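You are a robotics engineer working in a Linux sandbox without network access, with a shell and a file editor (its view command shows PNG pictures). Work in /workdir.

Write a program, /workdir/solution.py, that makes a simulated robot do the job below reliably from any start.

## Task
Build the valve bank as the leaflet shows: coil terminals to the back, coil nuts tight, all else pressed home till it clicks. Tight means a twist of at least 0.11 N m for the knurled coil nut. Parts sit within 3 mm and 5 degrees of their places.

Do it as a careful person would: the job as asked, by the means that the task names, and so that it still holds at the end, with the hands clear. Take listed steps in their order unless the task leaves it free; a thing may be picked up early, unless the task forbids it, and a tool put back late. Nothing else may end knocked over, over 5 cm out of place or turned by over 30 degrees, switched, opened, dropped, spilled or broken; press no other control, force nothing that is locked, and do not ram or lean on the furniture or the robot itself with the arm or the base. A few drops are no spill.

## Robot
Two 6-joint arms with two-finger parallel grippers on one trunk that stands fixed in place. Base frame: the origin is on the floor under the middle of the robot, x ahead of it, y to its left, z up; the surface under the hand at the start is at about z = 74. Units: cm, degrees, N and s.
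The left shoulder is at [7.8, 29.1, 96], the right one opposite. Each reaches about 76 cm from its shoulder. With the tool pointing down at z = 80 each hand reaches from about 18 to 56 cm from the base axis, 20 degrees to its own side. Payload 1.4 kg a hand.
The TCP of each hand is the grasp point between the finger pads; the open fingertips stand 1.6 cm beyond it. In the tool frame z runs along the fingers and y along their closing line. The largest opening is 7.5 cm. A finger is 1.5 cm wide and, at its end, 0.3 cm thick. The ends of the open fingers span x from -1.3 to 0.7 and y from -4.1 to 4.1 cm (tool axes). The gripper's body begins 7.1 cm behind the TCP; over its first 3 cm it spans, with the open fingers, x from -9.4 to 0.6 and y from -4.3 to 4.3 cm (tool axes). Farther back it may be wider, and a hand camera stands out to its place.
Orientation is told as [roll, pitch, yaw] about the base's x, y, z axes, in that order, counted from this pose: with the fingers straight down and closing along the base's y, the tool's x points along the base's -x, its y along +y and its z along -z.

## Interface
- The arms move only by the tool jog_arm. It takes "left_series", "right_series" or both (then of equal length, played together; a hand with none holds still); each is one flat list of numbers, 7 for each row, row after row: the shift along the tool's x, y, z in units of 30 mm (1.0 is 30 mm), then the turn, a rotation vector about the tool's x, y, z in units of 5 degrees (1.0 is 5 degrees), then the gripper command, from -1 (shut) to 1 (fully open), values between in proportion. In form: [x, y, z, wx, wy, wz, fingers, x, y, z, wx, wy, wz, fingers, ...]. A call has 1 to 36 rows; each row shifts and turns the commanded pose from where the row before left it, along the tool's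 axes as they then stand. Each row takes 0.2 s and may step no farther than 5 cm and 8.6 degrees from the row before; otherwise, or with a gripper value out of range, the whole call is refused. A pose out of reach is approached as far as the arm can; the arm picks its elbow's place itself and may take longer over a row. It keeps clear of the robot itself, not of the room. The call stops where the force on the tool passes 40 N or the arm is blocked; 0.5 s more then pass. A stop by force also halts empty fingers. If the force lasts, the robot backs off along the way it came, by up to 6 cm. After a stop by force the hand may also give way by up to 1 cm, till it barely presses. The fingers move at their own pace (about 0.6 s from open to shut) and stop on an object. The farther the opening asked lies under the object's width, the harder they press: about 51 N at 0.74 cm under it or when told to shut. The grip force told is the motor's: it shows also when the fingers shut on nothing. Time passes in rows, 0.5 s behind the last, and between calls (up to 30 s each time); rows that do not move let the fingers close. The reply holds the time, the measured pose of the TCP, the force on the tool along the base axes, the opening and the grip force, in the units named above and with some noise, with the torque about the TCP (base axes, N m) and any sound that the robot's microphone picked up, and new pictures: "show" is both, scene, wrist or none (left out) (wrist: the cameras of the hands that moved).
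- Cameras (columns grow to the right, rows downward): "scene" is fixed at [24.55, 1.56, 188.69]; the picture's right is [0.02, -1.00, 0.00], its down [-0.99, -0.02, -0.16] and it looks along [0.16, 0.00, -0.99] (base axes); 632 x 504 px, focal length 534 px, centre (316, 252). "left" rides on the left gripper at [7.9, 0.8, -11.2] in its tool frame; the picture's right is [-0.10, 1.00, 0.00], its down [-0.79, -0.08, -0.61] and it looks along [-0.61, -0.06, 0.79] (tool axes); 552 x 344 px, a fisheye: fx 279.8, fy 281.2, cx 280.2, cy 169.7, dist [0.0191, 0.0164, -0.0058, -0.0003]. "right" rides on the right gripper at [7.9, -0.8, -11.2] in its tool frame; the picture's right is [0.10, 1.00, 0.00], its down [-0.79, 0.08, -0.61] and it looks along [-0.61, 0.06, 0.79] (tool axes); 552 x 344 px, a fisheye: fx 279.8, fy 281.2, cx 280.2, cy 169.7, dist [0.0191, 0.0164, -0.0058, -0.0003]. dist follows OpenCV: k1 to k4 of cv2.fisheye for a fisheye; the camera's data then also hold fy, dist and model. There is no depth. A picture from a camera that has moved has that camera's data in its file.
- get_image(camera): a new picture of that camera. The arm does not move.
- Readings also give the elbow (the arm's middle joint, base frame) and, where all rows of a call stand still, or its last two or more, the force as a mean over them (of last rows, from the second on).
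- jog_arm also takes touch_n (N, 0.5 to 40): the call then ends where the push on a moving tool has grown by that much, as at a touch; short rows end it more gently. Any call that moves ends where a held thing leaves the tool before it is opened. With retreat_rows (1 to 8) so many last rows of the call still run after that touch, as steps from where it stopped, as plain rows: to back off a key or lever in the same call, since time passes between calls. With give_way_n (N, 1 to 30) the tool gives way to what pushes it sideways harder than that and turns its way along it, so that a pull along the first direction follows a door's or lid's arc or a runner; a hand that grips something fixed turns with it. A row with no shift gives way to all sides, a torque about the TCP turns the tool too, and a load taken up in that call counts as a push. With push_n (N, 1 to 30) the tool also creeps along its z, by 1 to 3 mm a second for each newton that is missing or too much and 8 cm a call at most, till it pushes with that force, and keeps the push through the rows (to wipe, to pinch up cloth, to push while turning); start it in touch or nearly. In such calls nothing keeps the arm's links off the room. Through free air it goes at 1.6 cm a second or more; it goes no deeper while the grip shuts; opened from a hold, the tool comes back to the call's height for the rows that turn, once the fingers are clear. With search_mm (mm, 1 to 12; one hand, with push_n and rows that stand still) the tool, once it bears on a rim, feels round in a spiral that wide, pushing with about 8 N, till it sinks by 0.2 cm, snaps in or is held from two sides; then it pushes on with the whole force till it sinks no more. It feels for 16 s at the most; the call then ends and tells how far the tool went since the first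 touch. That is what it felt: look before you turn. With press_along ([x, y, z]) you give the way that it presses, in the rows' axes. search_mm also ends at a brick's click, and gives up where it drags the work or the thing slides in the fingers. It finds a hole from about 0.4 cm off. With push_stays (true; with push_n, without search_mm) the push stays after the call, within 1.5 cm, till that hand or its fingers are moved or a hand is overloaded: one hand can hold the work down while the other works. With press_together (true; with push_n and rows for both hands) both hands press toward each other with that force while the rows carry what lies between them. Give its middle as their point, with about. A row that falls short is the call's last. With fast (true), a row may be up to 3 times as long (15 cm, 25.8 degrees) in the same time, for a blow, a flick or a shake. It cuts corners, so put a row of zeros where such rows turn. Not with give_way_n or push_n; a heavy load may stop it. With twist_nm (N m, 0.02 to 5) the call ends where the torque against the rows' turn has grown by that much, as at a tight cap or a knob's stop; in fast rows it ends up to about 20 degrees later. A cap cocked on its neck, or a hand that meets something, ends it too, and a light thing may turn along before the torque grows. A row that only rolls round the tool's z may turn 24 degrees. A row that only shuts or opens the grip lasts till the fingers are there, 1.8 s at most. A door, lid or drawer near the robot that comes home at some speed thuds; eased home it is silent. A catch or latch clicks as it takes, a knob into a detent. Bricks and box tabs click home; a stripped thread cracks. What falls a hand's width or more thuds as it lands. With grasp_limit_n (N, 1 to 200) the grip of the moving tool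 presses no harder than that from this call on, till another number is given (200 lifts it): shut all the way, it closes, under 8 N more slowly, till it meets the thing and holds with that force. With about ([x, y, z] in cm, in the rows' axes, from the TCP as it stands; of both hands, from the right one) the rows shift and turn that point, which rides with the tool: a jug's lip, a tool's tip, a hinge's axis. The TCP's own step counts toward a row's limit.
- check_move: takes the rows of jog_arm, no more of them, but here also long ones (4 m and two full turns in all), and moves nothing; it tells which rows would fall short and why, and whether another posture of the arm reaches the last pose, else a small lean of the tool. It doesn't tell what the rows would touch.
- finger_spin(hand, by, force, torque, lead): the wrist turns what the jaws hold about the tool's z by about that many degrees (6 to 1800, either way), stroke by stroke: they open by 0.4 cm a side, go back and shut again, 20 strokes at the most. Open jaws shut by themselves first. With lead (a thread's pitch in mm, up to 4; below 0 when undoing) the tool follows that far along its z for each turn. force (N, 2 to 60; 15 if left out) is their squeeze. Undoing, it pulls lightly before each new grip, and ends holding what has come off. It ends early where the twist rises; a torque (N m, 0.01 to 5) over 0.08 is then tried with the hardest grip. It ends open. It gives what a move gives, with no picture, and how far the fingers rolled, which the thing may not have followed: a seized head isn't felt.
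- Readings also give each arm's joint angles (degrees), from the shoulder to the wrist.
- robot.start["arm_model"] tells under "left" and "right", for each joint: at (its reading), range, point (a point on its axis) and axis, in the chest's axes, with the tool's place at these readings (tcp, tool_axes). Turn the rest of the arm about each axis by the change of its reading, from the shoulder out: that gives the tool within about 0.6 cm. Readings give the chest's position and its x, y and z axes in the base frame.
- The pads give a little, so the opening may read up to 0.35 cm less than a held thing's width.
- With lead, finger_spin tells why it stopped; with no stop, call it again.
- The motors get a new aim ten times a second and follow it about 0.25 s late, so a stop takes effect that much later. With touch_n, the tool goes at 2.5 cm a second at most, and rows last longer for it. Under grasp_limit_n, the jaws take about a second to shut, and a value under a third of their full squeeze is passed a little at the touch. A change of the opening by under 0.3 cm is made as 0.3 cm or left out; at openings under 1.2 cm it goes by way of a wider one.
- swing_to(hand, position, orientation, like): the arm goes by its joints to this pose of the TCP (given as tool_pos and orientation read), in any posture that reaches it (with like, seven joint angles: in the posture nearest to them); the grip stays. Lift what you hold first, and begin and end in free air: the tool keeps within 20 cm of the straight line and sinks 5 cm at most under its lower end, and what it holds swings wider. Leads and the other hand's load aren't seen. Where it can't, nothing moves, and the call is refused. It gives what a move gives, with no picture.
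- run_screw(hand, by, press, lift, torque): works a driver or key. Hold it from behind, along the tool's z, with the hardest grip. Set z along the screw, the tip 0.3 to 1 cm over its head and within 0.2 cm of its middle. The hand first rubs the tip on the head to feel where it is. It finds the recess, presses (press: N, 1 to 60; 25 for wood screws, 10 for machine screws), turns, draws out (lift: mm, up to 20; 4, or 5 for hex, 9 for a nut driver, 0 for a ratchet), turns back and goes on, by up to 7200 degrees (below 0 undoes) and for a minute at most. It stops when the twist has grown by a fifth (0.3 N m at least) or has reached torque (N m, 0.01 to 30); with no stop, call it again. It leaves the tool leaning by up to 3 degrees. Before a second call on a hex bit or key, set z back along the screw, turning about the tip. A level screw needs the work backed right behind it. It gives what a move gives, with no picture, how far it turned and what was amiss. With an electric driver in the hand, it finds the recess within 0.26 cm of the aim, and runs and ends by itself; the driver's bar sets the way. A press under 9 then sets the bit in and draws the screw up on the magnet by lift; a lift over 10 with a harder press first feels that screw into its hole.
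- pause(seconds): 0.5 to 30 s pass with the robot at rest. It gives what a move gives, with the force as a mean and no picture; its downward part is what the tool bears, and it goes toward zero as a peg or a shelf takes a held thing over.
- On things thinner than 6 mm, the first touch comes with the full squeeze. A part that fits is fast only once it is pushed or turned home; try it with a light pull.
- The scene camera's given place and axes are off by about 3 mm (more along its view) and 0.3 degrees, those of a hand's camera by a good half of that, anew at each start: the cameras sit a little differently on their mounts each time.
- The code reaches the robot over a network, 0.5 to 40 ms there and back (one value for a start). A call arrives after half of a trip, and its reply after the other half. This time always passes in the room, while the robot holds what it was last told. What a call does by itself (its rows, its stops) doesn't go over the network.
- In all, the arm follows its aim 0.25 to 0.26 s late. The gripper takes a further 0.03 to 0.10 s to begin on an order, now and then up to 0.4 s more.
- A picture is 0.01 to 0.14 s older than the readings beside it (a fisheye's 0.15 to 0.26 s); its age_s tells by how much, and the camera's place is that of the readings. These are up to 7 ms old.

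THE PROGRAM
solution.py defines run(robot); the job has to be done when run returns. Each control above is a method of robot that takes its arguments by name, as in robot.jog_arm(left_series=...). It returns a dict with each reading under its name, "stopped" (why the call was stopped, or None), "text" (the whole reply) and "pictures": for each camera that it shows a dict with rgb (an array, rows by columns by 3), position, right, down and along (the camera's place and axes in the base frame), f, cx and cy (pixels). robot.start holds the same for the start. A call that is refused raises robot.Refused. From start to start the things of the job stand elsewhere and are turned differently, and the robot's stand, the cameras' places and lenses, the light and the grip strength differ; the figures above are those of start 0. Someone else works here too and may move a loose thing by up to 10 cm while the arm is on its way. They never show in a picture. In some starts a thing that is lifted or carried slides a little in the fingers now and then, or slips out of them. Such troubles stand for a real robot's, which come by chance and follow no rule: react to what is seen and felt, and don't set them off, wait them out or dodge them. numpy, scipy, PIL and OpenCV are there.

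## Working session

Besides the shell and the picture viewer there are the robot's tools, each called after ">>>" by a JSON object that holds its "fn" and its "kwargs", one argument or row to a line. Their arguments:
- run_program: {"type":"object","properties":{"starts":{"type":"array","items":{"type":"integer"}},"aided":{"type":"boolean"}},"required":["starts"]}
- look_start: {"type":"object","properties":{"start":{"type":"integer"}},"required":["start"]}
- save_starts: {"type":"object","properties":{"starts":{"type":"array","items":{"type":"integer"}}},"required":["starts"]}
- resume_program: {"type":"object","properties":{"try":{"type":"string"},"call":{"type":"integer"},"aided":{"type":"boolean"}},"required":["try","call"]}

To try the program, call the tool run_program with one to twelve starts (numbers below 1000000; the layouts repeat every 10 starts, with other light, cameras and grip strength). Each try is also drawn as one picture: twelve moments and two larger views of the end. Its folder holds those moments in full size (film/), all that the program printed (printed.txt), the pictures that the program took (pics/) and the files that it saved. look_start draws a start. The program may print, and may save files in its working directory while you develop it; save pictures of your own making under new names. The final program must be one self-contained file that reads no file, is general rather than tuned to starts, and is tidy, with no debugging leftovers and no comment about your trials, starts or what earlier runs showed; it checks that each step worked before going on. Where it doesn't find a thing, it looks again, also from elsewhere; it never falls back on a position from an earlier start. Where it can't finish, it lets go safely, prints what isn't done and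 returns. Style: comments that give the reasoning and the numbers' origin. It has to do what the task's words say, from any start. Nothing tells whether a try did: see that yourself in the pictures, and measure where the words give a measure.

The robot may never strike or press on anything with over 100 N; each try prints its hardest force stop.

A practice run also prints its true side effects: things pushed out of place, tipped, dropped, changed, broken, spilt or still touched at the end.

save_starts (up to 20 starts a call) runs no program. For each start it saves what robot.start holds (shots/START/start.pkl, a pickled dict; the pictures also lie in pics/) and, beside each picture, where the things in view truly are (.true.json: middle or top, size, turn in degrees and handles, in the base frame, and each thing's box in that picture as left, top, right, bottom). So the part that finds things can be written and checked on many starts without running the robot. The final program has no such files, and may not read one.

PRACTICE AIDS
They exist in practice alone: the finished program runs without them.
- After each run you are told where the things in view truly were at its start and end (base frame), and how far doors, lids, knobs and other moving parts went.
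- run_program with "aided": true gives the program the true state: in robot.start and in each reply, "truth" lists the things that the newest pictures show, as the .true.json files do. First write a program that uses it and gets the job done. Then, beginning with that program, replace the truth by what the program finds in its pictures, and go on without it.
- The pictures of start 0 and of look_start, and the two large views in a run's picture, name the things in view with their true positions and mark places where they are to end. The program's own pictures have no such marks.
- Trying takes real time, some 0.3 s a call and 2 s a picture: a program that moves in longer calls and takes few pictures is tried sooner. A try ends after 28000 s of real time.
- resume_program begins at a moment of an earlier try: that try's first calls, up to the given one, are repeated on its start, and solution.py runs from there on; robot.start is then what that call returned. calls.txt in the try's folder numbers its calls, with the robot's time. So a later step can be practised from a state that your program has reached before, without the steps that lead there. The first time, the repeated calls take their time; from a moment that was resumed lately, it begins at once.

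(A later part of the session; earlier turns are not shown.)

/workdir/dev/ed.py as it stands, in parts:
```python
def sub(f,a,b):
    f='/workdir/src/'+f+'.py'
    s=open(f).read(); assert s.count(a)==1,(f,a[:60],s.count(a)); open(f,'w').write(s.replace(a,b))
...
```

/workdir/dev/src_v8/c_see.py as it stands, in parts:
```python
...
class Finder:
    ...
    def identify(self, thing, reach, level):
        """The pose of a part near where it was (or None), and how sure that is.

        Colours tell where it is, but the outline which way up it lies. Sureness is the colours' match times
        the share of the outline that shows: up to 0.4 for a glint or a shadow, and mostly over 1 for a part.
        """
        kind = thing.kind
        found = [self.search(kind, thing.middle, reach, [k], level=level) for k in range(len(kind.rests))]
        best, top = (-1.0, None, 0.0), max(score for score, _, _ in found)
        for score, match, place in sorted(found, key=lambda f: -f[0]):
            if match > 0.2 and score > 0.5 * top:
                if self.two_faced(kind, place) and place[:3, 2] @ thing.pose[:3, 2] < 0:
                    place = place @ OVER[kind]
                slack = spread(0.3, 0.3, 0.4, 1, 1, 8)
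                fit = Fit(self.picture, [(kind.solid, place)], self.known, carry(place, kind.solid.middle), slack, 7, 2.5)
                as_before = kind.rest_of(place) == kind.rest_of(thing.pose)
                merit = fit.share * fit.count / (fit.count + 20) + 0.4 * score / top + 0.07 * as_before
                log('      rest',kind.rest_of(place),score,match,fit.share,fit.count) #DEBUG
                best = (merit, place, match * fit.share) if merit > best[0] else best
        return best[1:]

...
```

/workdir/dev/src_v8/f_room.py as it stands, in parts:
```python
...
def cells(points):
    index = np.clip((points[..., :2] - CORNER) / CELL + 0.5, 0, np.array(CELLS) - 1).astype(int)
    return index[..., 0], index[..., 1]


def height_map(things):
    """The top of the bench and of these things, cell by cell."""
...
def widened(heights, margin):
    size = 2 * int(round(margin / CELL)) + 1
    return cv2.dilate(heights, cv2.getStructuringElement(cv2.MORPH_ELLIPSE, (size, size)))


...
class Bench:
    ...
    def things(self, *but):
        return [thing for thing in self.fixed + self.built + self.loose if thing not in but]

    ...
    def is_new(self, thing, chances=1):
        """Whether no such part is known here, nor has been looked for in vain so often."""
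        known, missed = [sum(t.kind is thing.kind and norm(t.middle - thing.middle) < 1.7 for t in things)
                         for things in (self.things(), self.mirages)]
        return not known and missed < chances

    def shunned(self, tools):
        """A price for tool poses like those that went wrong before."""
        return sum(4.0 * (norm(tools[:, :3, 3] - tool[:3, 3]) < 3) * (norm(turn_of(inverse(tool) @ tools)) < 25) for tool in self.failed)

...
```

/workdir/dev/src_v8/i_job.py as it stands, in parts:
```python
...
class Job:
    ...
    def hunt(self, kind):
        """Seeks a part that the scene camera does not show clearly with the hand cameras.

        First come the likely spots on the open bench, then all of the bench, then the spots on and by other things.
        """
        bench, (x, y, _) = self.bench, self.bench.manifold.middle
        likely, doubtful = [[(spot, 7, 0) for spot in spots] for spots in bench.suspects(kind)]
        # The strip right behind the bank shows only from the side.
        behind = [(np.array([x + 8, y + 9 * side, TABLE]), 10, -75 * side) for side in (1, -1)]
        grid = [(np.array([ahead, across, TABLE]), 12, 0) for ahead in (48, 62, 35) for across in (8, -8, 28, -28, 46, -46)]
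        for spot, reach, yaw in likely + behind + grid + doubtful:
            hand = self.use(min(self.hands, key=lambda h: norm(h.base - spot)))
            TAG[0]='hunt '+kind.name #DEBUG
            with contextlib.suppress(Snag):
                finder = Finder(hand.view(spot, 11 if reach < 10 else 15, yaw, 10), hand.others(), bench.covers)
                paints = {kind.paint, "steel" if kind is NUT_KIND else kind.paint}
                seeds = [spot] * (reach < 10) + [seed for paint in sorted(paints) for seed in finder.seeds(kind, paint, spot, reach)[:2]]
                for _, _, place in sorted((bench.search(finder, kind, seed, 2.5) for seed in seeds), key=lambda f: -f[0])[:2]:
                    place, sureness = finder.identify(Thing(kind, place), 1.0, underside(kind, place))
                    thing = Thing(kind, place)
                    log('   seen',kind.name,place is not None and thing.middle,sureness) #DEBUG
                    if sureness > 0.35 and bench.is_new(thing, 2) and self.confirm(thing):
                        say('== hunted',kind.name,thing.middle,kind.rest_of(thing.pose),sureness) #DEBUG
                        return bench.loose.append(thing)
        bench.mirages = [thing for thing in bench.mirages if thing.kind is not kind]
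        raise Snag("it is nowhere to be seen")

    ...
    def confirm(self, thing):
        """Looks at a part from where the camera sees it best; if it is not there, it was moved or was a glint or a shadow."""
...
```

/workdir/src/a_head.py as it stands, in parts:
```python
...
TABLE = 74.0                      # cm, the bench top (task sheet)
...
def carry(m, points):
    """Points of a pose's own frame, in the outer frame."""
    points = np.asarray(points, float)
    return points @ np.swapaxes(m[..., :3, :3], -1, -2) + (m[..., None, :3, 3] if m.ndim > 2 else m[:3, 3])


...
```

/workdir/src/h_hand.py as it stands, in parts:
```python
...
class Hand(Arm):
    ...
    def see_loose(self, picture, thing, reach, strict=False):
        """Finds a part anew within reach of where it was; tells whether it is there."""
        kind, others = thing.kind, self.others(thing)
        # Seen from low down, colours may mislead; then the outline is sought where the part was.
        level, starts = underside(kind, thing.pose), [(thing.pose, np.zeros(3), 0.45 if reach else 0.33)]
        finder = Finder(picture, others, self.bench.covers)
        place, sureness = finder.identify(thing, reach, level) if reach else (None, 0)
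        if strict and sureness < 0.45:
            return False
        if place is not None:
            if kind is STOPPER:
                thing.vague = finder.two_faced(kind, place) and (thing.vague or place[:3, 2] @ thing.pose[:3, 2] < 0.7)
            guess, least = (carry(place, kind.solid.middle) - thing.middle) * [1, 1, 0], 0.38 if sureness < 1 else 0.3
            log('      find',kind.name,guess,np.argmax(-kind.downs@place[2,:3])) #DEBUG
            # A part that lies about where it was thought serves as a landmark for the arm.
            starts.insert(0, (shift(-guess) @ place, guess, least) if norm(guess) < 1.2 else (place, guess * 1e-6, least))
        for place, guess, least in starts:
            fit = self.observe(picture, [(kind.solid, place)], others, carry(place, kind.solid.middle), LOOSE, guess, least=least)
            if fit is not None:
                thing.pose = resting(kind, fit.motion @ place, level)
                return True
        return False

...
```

```bash
cd /workdir; sed -n 330,620p src/h_hand.py; cat dev/n5.py
```

```text
        best = np.unravel_index(prices.argmin(), prices.shape)
        self.set_down(shift(0, 0, fall[best]) @ places[best], tools[best], 0.7)

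    def drag_pose(self, space, thing, way):
        """The price and pose for moving a part along a way with the shut fingers, and how hard they are to bear down."""
        kind, heights, ahead, level = thing.kind, height_map([thing]), unit(way), underside(thing.kind, thing.pose)
        centre, height = np.r_[CORNER + CELL * np.array(ndimage.center_of_mass(heights - TABLE)), level], heights.max() - level
        # The fingers come down behind the part, with their flat edge or either back toward it. Best they lean along
        # the way, as a rake does; leaning across it they get less far, since the wrist gives.
        leans, rolls = np.arange(-57.5, 58, 5), DOWN @ spin(EZ, np.array([180.0, 90, 270]))
        beside = np.vstack([spin(EX, leans)[:, None] @ rolls, spin(EY, leans[leans > 0])[:, None] @ rolls]).reshape(-1, 4, 4)
        # The tips go down to the bench or, which needs less reach, only 0.45 cm below the part's far edge.
        beside, tips = np.tile(beside, (2, 1, 1)), np.repeat([0.1, height - 0.45], len(beside))
        dearer = 5 * np.abs(beside[:, 1, 2]) + 3 * (tips > 0.1)
        beside = spin(EZ, np.degrees(np.arctan2(ahead[1], ahead[0]))) @ beside
        beside[:, 2, 3] = level + tips - finger_points(beside, np.zeros(len(beside)), 0.0)[..., 2].min(axis=1)
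        # Their middle line passes behind the part's middle, at half its height or 0.8 cm.
        along = (level + np.maximum(min(height / 2, 0.8), tips) - beside[:, 2, 3]) / beside[:, 2, 2]
        beside[:, :2, 3] = centre[:2] - along[:, None] * beside[:, :2, 2]
        backs = shift(-np.outer(np.arange(1, 9, 0.2), ahead))[:, None] @ beside
        wider = widened(heights, 0.4)
        touch = [headroom(wider, finger_points(tools, np.zeros(len(tools)), 0.0)) < 0 for tools in backs]
        beside = backs[np.argmin(touch, axis=0), np.arange(len(beside))]
        # A drag by the top needs the least reach, but the tips often slip, and a small part may tip over.
        atop = np.vstack([tip_poses(centre - min(0.35 * kind.solid.radius, 0.6) * ahead, roll) for roll in (0, 60, -60, 90, -90)])
        atop = atop.reshape(-1, 4, 4)
        atop[:, 2, 3] -= headroom(widened(heights, 0.2), finger_points(atop, np.zeros(len(atop)), 0.0))
        tools = np.vstack([beside, atop])
        prices = self.prices(space, np.array([shift(share * way) @ tools for share in np.linspace(0, 1, 5)]), 0.0, 0.0).max(axis=0)
        prices += self.bench.shunned(tools) + np.r_[dearer, np.full(len(atop), 10 if kind is PLATE else 16)]
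        return prices.min(), tools[prices.argmin()], 1.5 if prices.argmin() < len(beside) else 6.0

    def drag(self, thing, goal, way, force):
        """Slides a part along a way with the shut fingertips, which bear down with so many N."""
        before = thing.middle
        self.hover(goal, 3.0, 1.5)
        self.see_loose(self.look(), thing, 0)
        goal = shift(thing.middle - before) @ goal
        self.shut()
        self.poise(goal, FINGERTIP, 1.0, 0.5, 0.15, 10)
        self.lower(self.tool[2, 3] - goal[2, 3] + 0.9, FINGERTIP)
        log('    drag',way,force,gap(goal,self.tool),self.reply[self.side+'_ft_force']) #DEBUG
        self.bench.failed.append(goal)
        self.follow(self.line(shift(way) @ self.true_pose(self.q)), 0.6, push=force, rest=2)
        log('    dragged',gap(goal,self.tool),self.reply[self.side+'_ft_force'],self.halted) #DEBUG
        self.relax()
        self.rise(3.0)

    # -- fitting

    def way_in(self, space, step):
        """The pose, and the gap to open by, at which the part as it is really held is best put on its seat."""
        seats, best = alike(step.kind, step.start), (np.inf, None, None)
        tools = seats @ inverse(self.held)
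        # If the fingertips land up to 0.4 cm before the part is home, a push on its top does the rest.
        tools = shift(np.outer(np.clip(step.support + 0.1 - lowest_tip(tools), 0, 0.4), EZ)) @ tools
        for gap_, extra_price in ((0.6, 0), (0.35, 3), (0.15, 8)):
            prices = self.prices(space, tools, self.width, gap_) + extra_price
            prices = np.minimum(swept(prices, step.run), prices + 20)
            if prices.min() < best[0]:
                best = prices.min(), seats[prices.argmin()], gap_
        if best[0] == np.inf:
            raise Snag("the part sits askew in the fingers")
        return best[1:]

    def offer(self, step, beyond):
        """Lines the part up just above its seat, or so many cm beyond it as the camera looks, and lowers it.

        Gives the seat as last seen and the gap to open by.
        """
        space = Space(self.bench.things(self.thing), step.support, step.lift)
        start, gap_ = self.way_in(space, step)
        entry = shift(0, 0, step.lift)
        hover = self.over(entry @ start @ inverse(self.held), self.held[:3, 3], 2.3)
        if norm(gap(self.tool, hover)[:3]) > 2.5 or norm(gap(self.tool, hover)[3:]) > 10:
            self.travel(hover)
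        motion, sure = np.eye(4), False
        for k in range(6):
            picture, before = self.look(), self.held
            seen = self.see_seat(picture, step)
            motion = motion if seen is None else seen
            sure = self.see_held(picture, spread(0.05, 0.05, 0.3, 2, 2, 2)) and (sure or seen is not None)
            if norm(gap(before, self.held) / [1, 1, 1, 15, 15, 15]) > 0.35:
                gap_ = self.way_in(space, step)[1]
            aside = shift(beyond * unit(np.cross(EZ, self.tool[:3, 1])))
            goal, tip = aside @ entry @ motion @ start @ inverse(self.held), self.held[:3, 3]
            if not self.poise(goal, tip, 0.65, 0.35, 0.07 if k < 2 else 0.1, 10 if step.kind.round else 0.8) and (sure or k):
                break
        if not sure:
            raise Snag("the part or its seat is not in sight")
        log('    entry',k,gap(entry@motion@start,self.tool@self.held)) #DEBUG
        self.lower(self.tool[2, 3] - goal[2, 3] + 1.2, tip)
        self.check_load()
        return motion @ step.seat, gap_

    def arc(self, axis, tool, angles):
        """Joint postures that swing a tool pose round a vertical axis, as far as the arm can follow."""
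        path = self.joints_for(shift(axis) @ spin(EZ, angles) @ shift(-axis) @ tool)
        return path[np.cumprod(self.room(path) > -1).astype(bool)]

    def twist(self, axis, angle, **options):
        """Turns what it grips clockwise, by the angle at most; tells how far it got."""
        before, path = self.tool, self.arc(axis, self.tool, np.linspace(0, -angle, int(angle / 7) + 2)[1:])
        # While the hand holds something fixed, a nearly straight elbow swings to and fro by degrees.
        path = path[np.cumprod(path[:, 2] > min(33, self.q[2] - 3)).astype(bool)]
        if len(path):
            self.follow(path, **options)
        return -gap(before, self.tool)[5]

    def catch(self, step, seat):
        """Starts a nut on its thread, which takes it within a quarter turn; a light pull then tells whether it has."""
        tip = self.held[:3, 3]
        self.press(tip, (3, 5))
        self.twist(seat[:3, 3], 100, push=4, rest=2)
        self.relax()
        # A nut that has just caught stands 0.4 cm proud or more, whatever the loaded arm reads.
        before = max(carry(self.tool, tip)[2], seat[2, 3] + 0.4)
        self.send(self.paced([self.pressing(-3, tip)]), rest=1)
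        log('      pull',self.q[2],carry(self.tool, tip)[2]-before,gap(seat,self.tool@self.held),self.reply[self.side+'_ft_force']) #DEBUG
        return carry(self.tool, tip)[2] - before < 0.45

    def enter(self, step, seat):
        """Presses a part into its seat, feeling round for it if need be; tells whether it is in."""
        def inside(least=np.clip(step.depth / 2 - 0.25, 0, 0.7)):
            self.check_load()
            return self.clicked() or step.depth - (self.tool @ self.held - seat)[2, 3] > least

        tip = self.held[:3, 3]
        self.press(tip, (4, 8))
        if not inside():
            self.send([], rest=6, push_n=8, search_mm=4, press_along=(-self.tool[2, :3]).tolist())
            log('      search',carry(self.tool,tip)-seat[:3,3],self.reply['time']) #DEBUG
        if inside() or step.depth == PIN:
            self.press(tip, (8, 12) if step.kind is COIL_KIND else (12, 16, 20, 24))
        if inside() and not self.clicked():
            # The part may have slid up the fingers, or off the rim, rather than into its seat.
            self.relax()
            picture = self.look()
            motion = self.see_seat(picture, step)
            self.see_held(picture, spread(0.05, 0.05, 0.2, 2, 2, 2), (0.0, -0.5, -1.0))
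            miss = gap(seat if motion is None else motion @ step.seat, self.tool @ self.held)[:2]
            log('      miss',miss,self.end_on()) #DEBUG
            if norm(miss) > (0.3 if self.end_on() else 0.8):
                return False
        # A valve that rides on its pins would fall over once it is let go.
        return inside(0.45) if step.depth == PIN else inside()

    def insert(self, step):
        """Puts the held part on its seat, lets go and draws back; tells whether it clicked."""
        thing, kind, self.heard = self.thing, step.kind, ""
        # One camera tells distance worst, so further tries are made nearer and farther. It is good to some 1.5 mm,
        # but to 3 mm only for a plug, which is held on its side; a plug's port also takes it from farther off.
        for beyond in np.array([0, -1, 1, -2, 2]) * (-0.22 if kind in PLUGS else 0.14):
            seat, gap_ = self.offer(step, beyond)
            home = self.catch(step, seat) if kind is NUT_KIND else self.enter(step, seat)
            say('    pressed',step.name,home,self.clicked(),gap(seat, self.tool @ self.held)) #DEBUG
            if home:
                break
            self.relax()
            if kind is STOPPER and self.end_on():
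                # The rim that it stands on tells how far it sticks out, which the camera cannot.
                self.held = self.held @ shift(0, 0, np.clip(step.depth - (self.tool @ self.held - seat)[2, 3], -0.8, 0.8))
            self.rise(2.0)
        else:
            raise Snag("the part does not find its seat")
        self.let_go(gap_)
        thing.pose, step.thing = step.seat, thing
        self.bench.loose.remove(thing)
        self.bench.built.append(thing)
        self.rise(np.clip(carry(step.start, kind.solid.middle * 2)[2] + 0.8 - lowest_tip(self.tool), 2.0, 3.5))
        return self.clicked() and kind is not NUT_KIND

    def tap_pose(self, step):
        """The price and pose for pushing a part home with the shut fingertips, and their point that bears on it."""
        top = (-0.2, 0, BODY) if step.kind in VALVES else (-1.15 * (step.kind is COIL_KIND), 0, 2 * step.kind.solid.middle[2])
        spot = carry(step.seat, top)
        tools = tip_poses(spot + 0.1 * EZ).reshape(-1, 4, 4)
        # Leaning fingers bear with their lower edge, which goes on the part's middle.
        leans = np.degrees(np.arcsin(-tools[:, 2, 0]))
        edges = FINGERTIP * EZ + np.outer(np.clip(leans / 15, -0.45, 0.45), EX)
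        tools[:, :2, 3] += (spot - carry(tools, edges[:, None])[:, 0])[:, :2]
        # At a lean of 10 degrees the tips are right under the wrist, so the push is straightest and can be hardest.
        prices = self.prices(Space(self.bench.things(), spot[2]), tools, 0.0, 0.0) + np.abs(leans - 10) / 5 + self.bench.shunned(tools)
        return prices.min(), tools[prices.argmin()], edges[prices.argmin()]

    def tap(self, step):
        """Pushes a part that stands proud home; tells whether it clicked."""
        (_, tool, edge), self.heard = self.tap_pose(step), ""
        say('    tap',self.side,_,'lean',np.degrees(np.arcsin(-tool[2,0])),'yaw',np.degrees(np.arctan2(-tool[0,1],tool[1,1]))) #DEBUG
        self.travel(self.over(tool, edge, 3.5), 2.5)
        motion = self.see_seat(self.look(), step)
        goal = shift(0, 0, min(step.depth, 1.0)) @ (tool if motion is None else motion @ tool)
        self.shut()
        if self.width < 0.3:
            self.poise(goal, edge, 0.7, 0.5, 0.1, 10)
            self.lower(self.tool[2, 3] - goal[2, 3] + 1.5, edge)
        # Fingers that have caught something, or have landed far too high, would only knock the part over.
        if self.width < 0.3 and self.tool[2, 3] - goal[2, 3] < 1.0:
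            self.press(edge, (5,))
            log('      tapped',self.tool[2,3]-goal[2,3]+min(step.depth,1.0)) #DEBUG
            # Tips that get 0.8 cm below the seated part's top have met nothing.
            if self.tool[2, 3] - goal[2, 3] + min(step.depth, 1.0) < -0.8:
                step.empty += 1
            else:
                self.press(edge, (10, 15) if step.kind is COIL_KIND else (10, 15, 20, 24, 28))
        else:
            self.open(2.5)
        self.relax()
        self.rise(3.0)
        self.open(4.5)
        self.bench.failed += [tool] * (not self.clicked())
        return self.clicked()

    def stroke_pose(self, step):
        """The price, starting pose and angle of the best stroke that turns a nut."""
        # The fingertips stay 0.35 cm above the coil, which leaves them 0.85 cm of the nut.
        tools = tip_poses(step.seat[:3, 3] + 0.35 * EZ)
        prices = self.prices(Space(self.bench.things(step.thing), step.support), tools, 2.05, 0.9)
        prices = np.array([swept(prices, count) + 60 / count for count in range(2, 12)])
        count, lean, yaw = np.unravel_index(prices.argmin(), prices.shape)
        return prices.min(), tools[lean, yaw], 15.0 * (count + 2)

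    def square(self, nut):
        """Turns the coil under a nut straight, by gripping its flanks."""
        coil = nut.hosts[1]
        tools = coil.seat @ tip_poses(1.1 * EZ)[:, [0, len(ROUND) // 2]]
        prices = self.prices(Space(self.bench.things(coil.thing, nut.thing), coil.seat[2, 3]), tools, 2.14, 0.7)
        if prices.min() < 12:
            tool = tools[np.unravel_index(prices.argmin(), prices.shape)]
            self.travel(self.over(tool, FINGERTIP, 3.5), 3.7)
            for height in (2.0, 0.0):
                motion = self.see_seat(self.look(), nut)
                goal = tool if motion is None else shift(carry(motion, coil.seat[:3, 3]) - coil.seat[:3, 3]) @ tool
                self.poise(goal, FINGERTIP, height, 0.35, 0.12, 0.7)
            self.shut(25)
            log('    squared',prices.min(),gap(goal,self.tool),self.width) #DEBUG
            self.relax()
            self.open(3.7)
            self.rise(3.5)

    def tighten(self, step, high):
        """Runs a nut down stroke by stroke and pulls it tight.

        Even a few N against the tube lever its valve over. So each grip is lined up with care and kept light,
        until the nut is nearly down; from then on a stroke ends at a twist well above the 0.11 N m asked.
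        """
        _, start, span = self.stroke_pose(step)
        say('    stroke',_,span,np.degrees(np.arcsin(-start[2,0])),np.degrees(np.arctan2(-start[0,1],start[1,1]))) #DEBUG
        self.travel(self.over(start, FINGERTIP, 2.0), 3.8)
        motion, misses, stops, squared = np.eye(4), 0, 0, 0
        for _ in range(int(3600 / span) + 9):
            step.thing.pose, picture = shift(0, 0, high) @ step.seat, self.look()
            seen = self.see_seat(picture, step)
            motion = motion if seen is None else seen
            # The coil creeps round meanwhile, and the last pull turns it up to 2 degrees more, clockwise.
            if high < 0.2: log('    twist',self.see_twist(picture, step.hosts[1], motion),[x[2] for x in truths(self.reply,step.hosts[1].thing.middle,1.5) if 'plug-on' in x[0]]) #DEBUG
            if high < 0.2 and squared < 3 and abs(self.see_twist(picture, step.hosts[1], motion) - 0.7) > 2.4 + squared:
                self.square(step)
                self.travel(self.over(start, FINGERTIP, 2.0), 3.8)
                stops, squared = 0, squared + 1
                continue
            axis = carry(motion, step.seat[:3, 3])
            goal = shift(axis - step.seat[:3, 3] + max(high - 0.25, 0) * EZ) @ start
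            self.poise(shift(0, 0, 0.08) @ goal, FINGERTIP, 0, 0.2, 0.16, 10)
            turned, last, self.heard = 0.0, high < 0.02, ""
            e0=gap(goal,self.tool) #DEBUG
            if -0.2 < self.tool[2, 3] - goal[2, 3] < 0.4 and norm(gap(self.tool, goal)[:2]) < 0.5:
                self.shut(200 if last else 12)
            if 1.7 < self.width < 2.2:
                w0=self.width #DEBUG
                turned = self.twist(axis, span, push=1.5, **({"twist_nm": 0.25} if last else {}))
                stops = stops + 1 if "torque" in self.halted and (turned < 15 or not stops) else int("torque" in self.halted)
                high = max(high - turned / 360 * PITCH * (self.width > 1.7), 0)
            misses = misses + 1 if self.width < 1.7 or self.width > 2.2 else 0
            log('    stroke',round(high,2),e0[:3],'turned',turned,'z',self.tool[2,3]-goal[2,3],self.width,stops,self.heard,[x[1:] for x in truths(self.reply,axis,2) if 'nut' in x[0]]) #DEBUG
            self.relax()
            self.open(3.8)
            if stops >= 2 or misses >= 3 or "pop" in self.heard:
                break
            # The open fingers go back a little higher, so that they clear the coil.
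            back = np.linspace(-turned, 0, int(abs(turned) / 7) + 2)
            self.follow(self.arc(axis, self.over(goal, FINGERTIP, 0.6), back))
        step.thing.pose = step.seat
        self.rise(2.0)
        if stops < 2:
            raise Snag("the nut does not come tight")
# data set: on-edge nuts (true) and phantoms, as crops of looks
from sv import *
out=[]
for d in sorted(glob.glob('/workdir/runs/03[346]_*')+glob.glob('/workdir/runs/029_*')):
    if not os.path.exists(d+'/map.pkl'): continue
    txt=open(d+'/log.txt').read()
    if not re.search(r'(confirm|hunt) nut',txt): continue
    R=pickle.load(open(d+'/rec.pkl','rb')); M=pickle.load(open(d+'/map.pkl','rb'))
    idx=[];seen=[]
    for l in txt.split('\n'):
        m=re.match(r'    look (\d+) (.*) [\d.]+$',l)
        if m: idx=(idx if m[2]=='confirm nut' and idx and R[idx[-1]]['tag']=='confirm nut' else [])+[int(m[1])]
        m=re.match(r'   confirm nut \[(.*)\] (True|False)',l)
        if m:
            p=np.array(m[1].split(),float)
            C=[x['centre'] for i in idx for x in truth(R[i]) if 'nut' in x['name']]
            dist=min([norm((np.array(c)-p)[:2]) for c in C],default=9)
            if p[2]<75.3 and (p[2]>74.8 or dist>2) and sum(norm(p-s)<1.5 for s in seen)<3:
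                seen.append(p)
                for i in idx: r=R[i]; out.append(dict(name=d[-11:].replace('start','')+':'+str(i),true=dist<2,p=p,r={k:r[k] for k in('pic','pose','tool','width')},man=M[0][1]))
            idx=[]
pickle.dump(out,open('/tmp/nuts.pkl','wb'))
print(len(out),sum(o['true'] for o in out))
from show import tiles
ims=[]
for o in out:
    P=pic(o['r']); c=P.project(o['p']).astype(int); h=30
    im=cv2.getRectSubPix(P.rgb[...,::-1].copy(),(2*h,2*h),(float(c[0]),float(c[1]))); im=np.ascontiguousarray(cv2.resize(im,(120,120),interpolation=cv2.INTER_CUBIC)[::-1,::-1])
    cv2.putText(im,o['name'][1:],(2,12),0,0.4,(0,255,0) if o['true'] else (0,0,255),1); ims.append(im)
tiles(ims,'/workdir/v/m.png',11)
```

```bash
cd /workdir; PYTHONPATH=dev python3 - <<'E'
from ed import *
sub('f_room','''    def shunned(self, tools):''','''    def proof_needed(self, thing):
        """The sureness that bears a part out. Edges and shadows of other things reach 0.4, but the bare bench next to nothing."""
        return 0.18 if widened(height_map(self.things(thing)), 2.6)[cells(thing.middle)] == TABLE else 0.45

    def shunned(self, tools):''')
sub('h_hand','''        if strict and sureness < 0.45:
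            return False
''','''        if strict and (place is None or sureness < self.bench.proof_needed(thing, place)):
            return False
''')
sub('f_room','''    def proof_needed(self, thing):
        """The sureness that bears a part out. Edges and shadows of other things reach 0.4, but the bare bench next to nothing."""
        return 0.18 if widened(height_map(self.things(thing)), 2.6)[cells(thing.middle)] == TABLE else 0.45
''','''    def proof_needed(self, thing, place):
        """The sureness that bears a part out at a place: the edges and shadows of other things reach 0.4, the bare bench 0.1."""
        crowded = widened(height_map(self.things(thing)), 2.6)[cells(carry(place, thing.kind.solid.middle))] > TABLE
        return 0.45 if crowded else 0.18
''')
sub('i_job','''                    if sureness > 0.35 and bench.is_new(thing, 2) and self.confirm(thing):''','''                    if sureness and sureness > 0.8 * bench.proof_needed(thing, place) and bench.is_new(thing, 2) and self.confirm(thing):''')
sub('c_see','''Sureness is the colours' match times
        the share of the outline that shows: up to 0.4 for a glint or a shadow, and mostly over 1 for a part.''','''Sureness is the colours' match times
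        the share of the outline that shows: mostly over 1 for a part, but down to 0.2 for a nut on its edge.''')
E
grep -n "confirm nut\|hunt nut\|seen nut\|== drag\|SNAG\|   confirm" runs/036_start58/log.txt | head -80; cat src/g_plan.py
```

```text
45:   confirm blue valve [64.15 20.66 75.1 ] True
58:   confirm plate [69.05  6.65 74.9 ] True
70:   confirm silencer [ 38.17 -23.83  74.88] True
91:   confirm plate [69.03  6.69 74.9 ] True
135:   confirm plate [69.    6.77 74.9 ] True
137:== drag plate [69.    6.77 74.9 ] [-13.86   8.     0.  ] lean 42.5 [ 0.5   0.64  0.59  0.87 -0.37 -0.34 -0.    0.68 -0.74]
174:   confirm plate [56.45 13.68 74.89] True
183:    look 19 confirm nut 294.4
188:   confirm nut [ 70.96 -56.51  74.61] True
190:== drag nut [ 70.96 -56.51  74.61] [-7.07  7.07  0.  ] lean 50.0 [-0.   -0.64  0.77 -1.    0.    0.   -0.   -0.77 -0.64]
220:    look 22 confirm nut 375.6
221:    look 23 confirm nut 380.9
222:    look 24 confirm nut 388.5
223:   confirm nut [ 65.55 -51.04  74.61] False
224:    look 25 hunt nut 394.1
227:   seen nut [ 69.32 -56.1   75.  ] 0.39
228:    look 26 confirm nut 397.9
230:    look 27 confirm nut 403.2
232:    look 28 confirm nut 410.8
234:   confirm nut [ 69.32 -56.1   75.  ] False
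237:   seen nut [ 69.34 -56.11  75.  ] 0.47
238:    look 29 confirm nut 416.4
240:    look 30 confirm nut 421.9
242:    look 31 confirm nut 429.5
246:   confirm nut [ 69.34 -56.11  75.  ] False
247:    look 32 hunt nut 435.1
251:   seen nut [ 78.76 -43.5   75.  ] 0.03
255:   seen nut [ 74.31 -43.06  75.  ] 0.07
262:    look 33 hunt nut 468.2
264:   seen nut [49.24 13.04 75.  ] 0.0
266:   seen nut [49.25 13.04 75.  ] 0.0
267:    look 34 hunt nut 485.6
271:   seen nut [ 68.61 -26.29  74.61] 0.08
275:   seen nut [ 68.62 -26.54  74.61] 0.05
276:    look 35 hunt nut 493.9
278:   seen nut [46.43 -7.44 78.6 ] 0.05
280:   seen nut [47.37 -3.67 78.6 ] 0.07
281:    look 36 hunt nut 507.3
283:   seen nut [ 52.46 -35.34  78.6 ] 0.01
286:   seen nut [ 54.92 -32.87  75.  ] 0.03
287:    look 37 hunt nut 528.6
289:   seen nut [51.57 -0.84 78.6 ] 0.12
291:   seen nut [57.15  7.99 75.  ] 0.0
292:    look 38 hunt nut 546.2
296:   seen nut [ 49.76 -17.52  78.21] 0.12
300:   seen nut [ 46.31 -17.36  78.6 ] 0.26
301:    look 39 hunt nut 562.8
305:   seen nut [38.53 39.85 75.  ] 0.01
308:   seen nut [46.55 20.99 75.  ] 0.0
309:    look 40 hunt nut 577.8
313:   seen nut [ 50.18 -26.65  78.6 ] 0.26
316:   seen nut [ 46.13 -36.08  75.6 ] 0.13
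317:    look 41 hunt nut 591.8
319:   seen nut [45.45 38.49 75.  ] 0.06
321:   seen nut [45.45 38.49 75.  ] 0.06
322:    look 42 hunt nut 604.2
326:   seen nut [ 49.06 -49.15  74.61] 0.26
330:   seen nut [ 49.06 -49.06  74.61] 0.22
331:    look 43 hunt nut 619.9
335:   seen nut [55.86  1.99 74.61] 0.04
339:   seen nut [55.78  2.31 75.  ] 0.02
340:    look 44 hunt nut 638.7
343:   seen nut [49.24 -2.06 78.6 ] 0.01
346:   seen nut [49.28 -2.06 78.6 ] 0.01
347:    look 45 hunt nut 655.7
351:   seen nut [53.89 13.55 74.61] 0.35
355:   seen nut [53.93 13.4  74.61] 0.51
356:    look 46 confirm nut 661.1
360:    look 47 confirm nut 666.6
363:    look 48 confirm nut 674.4
365:   confirm nut [53.93 13.4  74.61] False
366:    look 49 hunt nut 689.5
370:   seen nut [ 50.72 -27.31  78.21] 0.14
373:   seen nut [ 51.03 -22.24  78.6 ] 0.07
374:    look 50 hunt nut 704.2
375:    look 51 hunt nut 718.1
379:   seen nut [ 75.22 -42.39  74.61] 0.0
383:   seen nut [ 69.67 -42.23  74.61] 0.23
384:    look 52 hunt nut 734.5
388:   seen nut [37.53  9.05 74.61] 0.0

# ---------------------------------------------------------------- grips
# Spots on a finger's inner face (tool x, z) that may meet a part, and a price for lying near the edge.
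PADS = [(0.2, 1.25, 2.5), (-0.1, 1.1, 1.2), (-0.37, 1.14, 1.5), (-0.35, 0.9, 1.2), (-0.15, 0.6, 0.4), (-0.5, 0.1, 0.0)]
ROUND = np.arange(0.0, 360, 15)


class Grips:
    """The ways to hold a kind of part, as poses of the tool in the part's frame.

    Each family is a closing axis, a width, the points to grip, a price, and whether the part can be fitted so held.
    """

    def __init__(self, *families):
        rows = []
        for axis, width, points, price, fits in families:
            across = unit(np.cross(axis, EZ if abs(axis[2]) < 0.5 else EY))
            for sign, point, (x, z, edge) in itertools.product((1, -1), points, PADS):
                frame = pose(np.column_stack([across, sign * axis, np.cross(across, sign * axis)]), point)
                rows += [(tool, point, width, price + edge, fits) for tool in frame @ spin(EY, np.arange(0.0, 360, 10)) @ shift(-x, 0, -z)]
        self.tools, self.points, self.widths, self.prices, self.fits = map(np.array, zip(*rows))


def stem_grips(width, heights, length):
    return Grips((EY, width, [(0, 0, z) for z in heights], 0, True), (EZ, length, [(0, 0, length / 2)], 7, False))


VALVE_GRIPS = Grips((EY, 2.2, [(-0.2, 0, 1.8)], 0, True), (EY, 2.2, [(-2.4, 0, 2.0), (2.4, 0, 2.0)], 5, False),
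                    (EZ, BODY, [(-1.3, 0, 1.4)], 0, False), (EZ, BODY, [(-2.7, y, 1.4) for y in both(0.3)], 4, False),
                    (EX, 0.78, [(TUBE, 0, 4.3), (TUBE, 0, 5.0)], 1, False),
                    *[(axis, 0.78, [(TUBE, 0, 4.6)], 5, False) for axis in unit(np.array([(1, 1, 0), (1, -1, 0)]))])
GRIPS = {PLATE: Grips((EY, 2.2, [(0, 0, 1.1)], 0, True), (EY, 2.2, [(-2.4, 0, 1.1), (2.4, 0, 1.1)], 5, False),
                      (EZ, 1.78, [(x, 0, 0.9) for x in (-2.4, 0, 2.4)], 2, False)),
         COIL_KIND: Grips((EY, 2.14, [(0, 0, 1.6)], 0, True), (EZ, 2.52, [(0, 0, 1.3)], 2, False)),
         NUT_KIND: Grips((EY, 2.05, [(0, 0, 0.65), (0, 0, 0.85)], 0, True), (EZ, NUT, [(0, 0, 0.6)], 2, False)),
         STOPPER: stem_grips(1.27, [2.05], 2.8), SILENCER: stem_grips(1.78, [3.1], 5.04),
         NIPPLE: stem_grips(1.74, [2.45], 5.02), GAUGE: Grips((EY, 3.9, [(0, 0, 3.25)], 0, True)),
         **dict.fromkeys(VALVES, VALVE_GRIPS)}


def hand_points():
    """Points round the fingers' rims (x, z, thickness), and on the gripper's body, its motor and the camera."""
    corners = np.array([(0.63, -5.1, 2.3), (0.63, -1.1, 0.67), (0.58, 1.6, 0.3), (-0.8, 1.6, 0.3),
                        (-2.52, -1.1, 0.67), (-4.87, -5.1, 2.3)])
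    rim = np.vstack([np.linspace(a, b, int(norm(b - a) / 0.65) + 1, endpoint=False) for a, b in zip(corners, corners[1:])])

    def block(*spans):
        grid = np.stack(np.meshgrid(*[np.linspace(a, b, int((b - a) / 2.3) + 2) for a, b in spans]), axis=-1).reshape(-1, 3)
        return grid[np.isclose(grid[:, :, None], spans).any(axis=(1, 2))]

    camera = carry(shift(7.9, 0, -11.2) @ spin(EY, -37.7), block(both(1.15), both(2.4), (-2.4, 0.7)))
    return rim, np.vstack([block((-9.4, 0.8), both(4.6), (-10, -7.0)), block((-6, 0.6), both(4.3), (-7.0, -5.1)),
                           block((-8.6, -0.2), both(4.2), (-21, -12)), block((2, 6.5), both(1.5), (-13, -11)), camera])


FINGER_RIM, HAND_BODY = hand_points()
SHUT_BODY = HAND_BODY * np.where((HAND_BODY[:, 2:] > -7) * EY, 2.4 / 4.3, 1)     # with the fingers' roots drawn in
WRIST_MOTOR = carry(spin(EZ, ROUND[::3]), [(3.0, 0, 9.0)])[:, 0]      # its end, in the fifth joint's frame


def finger_points(tools, widths, gaps, swept=True):
    """Points of both fingers, opened by a gap a side; if swept, also where they pass as they shut."""
    x, z, thick = FINGER_RIM.T
    gaps = np.broadcast_to(gaps, widths.shape)[:, None]
    inner = 0 * thick + (0.1 if swept else gaps) + 0 * gaps
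    y = widths[:, None] / 2 + np.hstack([inner, (inner + gaps + thick) / 2, gaps + thick])
    y = np.hstack([y, -y])
    return carry(tools, np.stack([np.tile(x, 6) + 0 * y, y, np.tile(z, 6) + 0 * y], axis=-1))


def lowest_tip(tools):
    """Height of the fingers' lowest corner, for level closing lines."""
    return carry(tools, [(0.58, 0, 1.6), (-0.8, 0, 1.6)])[..., 2].min(axis=-1)


def headroom(heights, points):
    return (points[..., 2] - heights[cells(points)]).min(axis=-1)


class Space:
    """Prices for tool poses among some things; the hand comes and goes vertically, so a height map serves.

    lift is how far above each pose the arm has to reach as well.
    """

    def __init__(self, things, support, lift=0.0):
        heights, self.lift = height_map(things), shift(0, 0, lift)
        # What is no higher than the part's support may be touched; the rest needs a margin from above too.
        self.near = [(widened(heights + 0.6 * m * (heights > support + 0.1), m), price) for m, price in ((0.2, 0), (0.4, 3), (0.8, 1))]
        self.far = [(widened(heights, m) + 0.8 * m, price) for m, price in ((0.8, 0), (1.4, 3), (2.4, 0.7))]

    def price(self, arm, tools, widths, gaps):
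        q = arm.joints_for(np.array([tools, self.lift @ tools]))
        room, elbow = arm.room(q).min(axis=0), q[..., 2].min(axis=0)
        # Best are a slight lean toward the camera, which then sees the part well, and joints far from their ends.
        lean = np.degrees(np.arcsin(np.clip(-tools[:, 2, 0], -1, 1)))
        out = np.maximum(1 - room / 15, 0) ** 2 * 4 + ((lean - 10) / 30) ** 2
        # A nearly straight elbow magnifies the friction in the force reading, and under 40 degrees leaves less than 1 cm.
        out = np.where((room > 1) & (elbow > 28), out + np.maximum(60 - elbow, 0) ** 2 / 220 + 0.7 * np.maximum(40 - elbow, 0), np.inf)
        live = np.flatnonzero(out < np.inf)
        for some in [live[batch] for batch in batches(len(live), 400)]:
            body = np.hstack([carry(tools[some], HAND_BODY if widths.any() else SHUT_BODY), carry(arm.frames(q[0, some])[4], WRIST_MOTOR)])
            for maps, points in ((self.near, finger_points(tools[some], widths[some], gaps[some])), (self.far, body)):
                where = cells(points)
                for heights, price in maps:
                    out[some] += np.where((points[..., 2] < heights[where]).any(axis=1), price or np.inf, 0)
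        return out


def underside(kind, place):
    return carry(place, kind.solid.points)[:, 2].min()


@functools.lru_cache(None)
def usable(kind, up):
    """The grips that come from above, close about level and miss the part, when this way of its frame is up.

    Each comes with a price, which is high if the fingers pass within 0.8 cm over the part.
    """
    grips, up, out = GRIPS[kind], unit(np.array(up, float)), []
    slant = np.abs(grips.tools[:, :3, 1] @ up)
    for g in np.flatnonzero((grips.tools[:, :3, 2] @ up < -0.3) & (slant < (0.3 if kind.round else 0.1))):
        points = np.vstack([finger_points(grips.tools[[g]], grips.widths[[g]], 0.25, False)[0], carry(grips.tools[g], HAND_BODY)])
        points = points[norm(np.cross(points - kind.solid.middle, up)) < kind.solid.radius]
        air = kind.solid.cast(points + 30 * up, np.tile(-up, (len(points), 1)))[0].min() - 30 if len(points) else np.inf
        if air > 0.3:
            out.append((g, 8 * (air < 0.8)))
    return np.array(out, int).reshape(-1, 2)


class Options:
    """Every way for either arm to hold a part at any of some poses, with its price.

    skews lean the hand a little more, and tilt and turn it off the part's faces; the shutting fingers then right the part.
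    """

    def __init__(self, arms, space, kind, places, gaps=(0.7,), skews=((0, 0, 0),)):
        grips, low = GRIPS[kind], underside(kind, places[0])
        rows = [(*np.zeros((3, 0), int), *np.zeros((2, 0)), np.zeros((0, 4, 4)), np.zeros(0, bool))]
        ways = [usable(kind, tuple(place[2, :3].round(2))) for place in places]
        pairs = np.column_stack([np.repeat(np.arange(len(places)), [len(way) for way in ways]), np.vstack(ways)])
        for batch, (lean, tilt, yaw) in itertools.product(batches(len(pairs), 4000), skews):
            k, g, tight = pairs[batch].T
            square, centre = places[k] @ grips.tools[g], carry(places[k], grips.points[g, None])[:, 0]
            about = pose(turn(tilt * unit(np.cross(square[:, :3, 1], EZ)) + yaw * EZ) @ turn(-lean * square[:, :3, 1]), centre)
            tools = about @ shift(-centre) @ square
            some = np.flatnonzero(lowest_tip(tools) > low - 0.02)
            for (a, arm), gap_ in itertools.product(enumerate(arms), gaps):
                wide = np.full(len(some), gap_ + 0.02 * (abs(tilt) + abs(yaw)))
                price = space.price(arm, tools[some], grips.widths[g[some]], wide)
                price += 3 * (gap_ < 0.5) + 0.25 * (abs(tilt) + abs(yaw)) + 8 * np.abs(square[some, 2, 1]) + tight[some]
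                good = price < np.inf
                i = some[good]
                rows.append((np.full(len(i), a), k[i], g[i], wide[good], price[good], tools[i], np.full(len(i), bool(tilt or yaw))))
        self.arm, self.place, self.grip, self.gap, self.price, self.tool, self.skewed = map(np.concatenate, zip(*rows))
        self.places, self.space, self.size = places, space, (len(arms), len(grips.tools))

    def widest(self, arm, option, width):
        """The gap a side that leaves most room for error at no more risk; on its way down the hand drifts by up to 0.6 cm."""
        gaps = np.array([1.4, 1.05, self.gap[option]])
        return gaps[self.space.price(arm, self.tool[[option] * 3], np.full(3, width), gaps).argmin()]

    def by_grip(self, extra=0.0):
        """The lowest price for each arm and grip."""
        out = np.full(self.size, np.inf)
        np.minimum.at(out, (self.arm, self.grip), self.price + extra)
        return out

    def best(self, arm, grip, extra=0.0):
        return np.argmin(np.where((self.arm == arm) & (self.grip == grip), self.price + extra, np.inf))


def alike(kind, place):
    """The poses that a round part cannot be told apart in."""
    return place @ spin(EZ, ROUND if kind.round else ROUND[:1])


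def swept(prices, count):
    """The worst price met from each of the ROUND places on through so many more, clockwise."""
    return np.max([np.roll(prices, k, axis=-1) for k in range(count + 1)], axis=0)


def pick_options(arms, others, thing, skewed=False):
    skews = list(itertools.product((0, 2.5, 5), (0, 13, -13), (0, 18, -18))) if skewed else [(0, 0, 0)]
    space = Space(others, underside(thing.kind, thing.pose))
    return Options(arms, space, thing.kind, alike(thing.kind, thing.pose), (0.7, 0.35), skews)


def pick_price(arms, others, thing, skewed=False):
    picks = pick_options(arms, others, thing, skewed)
    return (picks.price + GRIPS[thing.kind].prices[picks.grip]).min(initial=np.inf)


class Plan:
    """The cheapest chain of grips from the bench to a part's seat, setting it down on the way where need be."""

    STEP = 14.0         # the price of one more setting down and picking up

    def __init__(self, bench, arms, thing, step):
        self.bench, self.arms, self.thing = bench, arms, thing
        self.others, self.grips = bench.things(thing), GRIPS[thing.kind]
        seats = alike(thing.kind, step.start)
        ends = Options(arms, Space(self.others, step.support, step.lift), thing.kind, seats, (0.6, 0.35))
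        table = np.full(ends.size + (len(seats),), np.inf)
        # Fingertips that reach nearly down to the seat would take the push off the part.
        low = 8 * np.maximum(step.support + 0.5 - lowest_tip(ends.tool), 0)
        np.minimum.at(table, (ends.arm, ends.grip, ends.place), ends.price + low)
        self.finish = swept(table, step.run).min(axis=-1) + np.where(self.grips.fits, 0, np.inf)
        self.rests, self.stops, self.onward, self.put = [], None, None, np.full(self.finish.shape, np.inf)

    def add_stops(self):
        """Prices setting the part down, at any free spot, yaw and way up, by what it then takes to finish."""
        kind, now = self.thing.kind, self.thing.pose
        rest = kind.rest_of(now)
        self.put[:] = np.inf
        self.rests = rests = sorted({0, rest}) if rest < kind.usual else range(len(kind.rests))
        places, states, risks = [], [], []
        for spot, k in itertools.product(self.bench.free_spots(self.thing, 10 if len(rests) < 3 else 5), rests):
            same = kind.round and abs(kind.rests[k][2, 2]) > 0.99
            states += list(len(places) + np.arange(len(ROUND)) * (not same))
            places += list(shift(spot) @ spin(EZ, ROUND) @ kind.rests[k])
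            risks += [0.04 * norm(spot - now[:3, 3]) + 8 * (k >= kind.usual)] * len(ROUND)
        stops = self.stops = Options(self.arms, Space(self.others, TABLE), kind, np.array(places))
        state, risk = np.array(states)[stops.place], np.array(risks)[stops.place]
        for _ in range(4):
            value = np.full(len(places), np.inf)
            rest_of_way = np.minimum(self.finish, self.put)[stops.arm, stops.grip]
            np.minimum.at(value, state, stops.price + self.grips.prices[stops.grip] + rest_of_way)
            self.onward = value[state] + risk + self.STEP
            self.put = stops.by_grip(self.onward)

    def choose(self, favour, aside, limit):
        """How to pick the part up where it lies now: the options, the best one's index, and whether it goes home.

        With aside it is to be set down in any case. Gives None where no hand can take it for the limit's price.
        """
        for stage in range(aside, 3):
            if stage == 1 and self.thing.kind.rest_of(self.thing.pose) not in self.rests:
                self.add_stops()
            if stage != 1 or aside:
                picks = pick_options(self.arms, self.others, self.thing, skewed=stage == 2)
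            if not len(picks.price):
                continue
            home = np.where(picks.skewed | aside, np.inf, self.finish[picks.arm, picks.grip])
            total = picks.price + self.grips.prices[picks.grip] + np.minimum(home, self.put[picks.arm, picks.grip])
            total[picks.price > limit] = np.inf
            best = np.argmin(total + favour(picks))
            if total[best] < self.STEP + 2 if stage == 0 else picks.price[best] < 9 and total[best] < np.inf:
                break
        if not len(picks.price) or total[best] == np.inf:
            return None
        self.total=total[best] #DEBUG
        return picks, best, home[best] <= self.put[picks.arm[best], picks.grip[best]]
```

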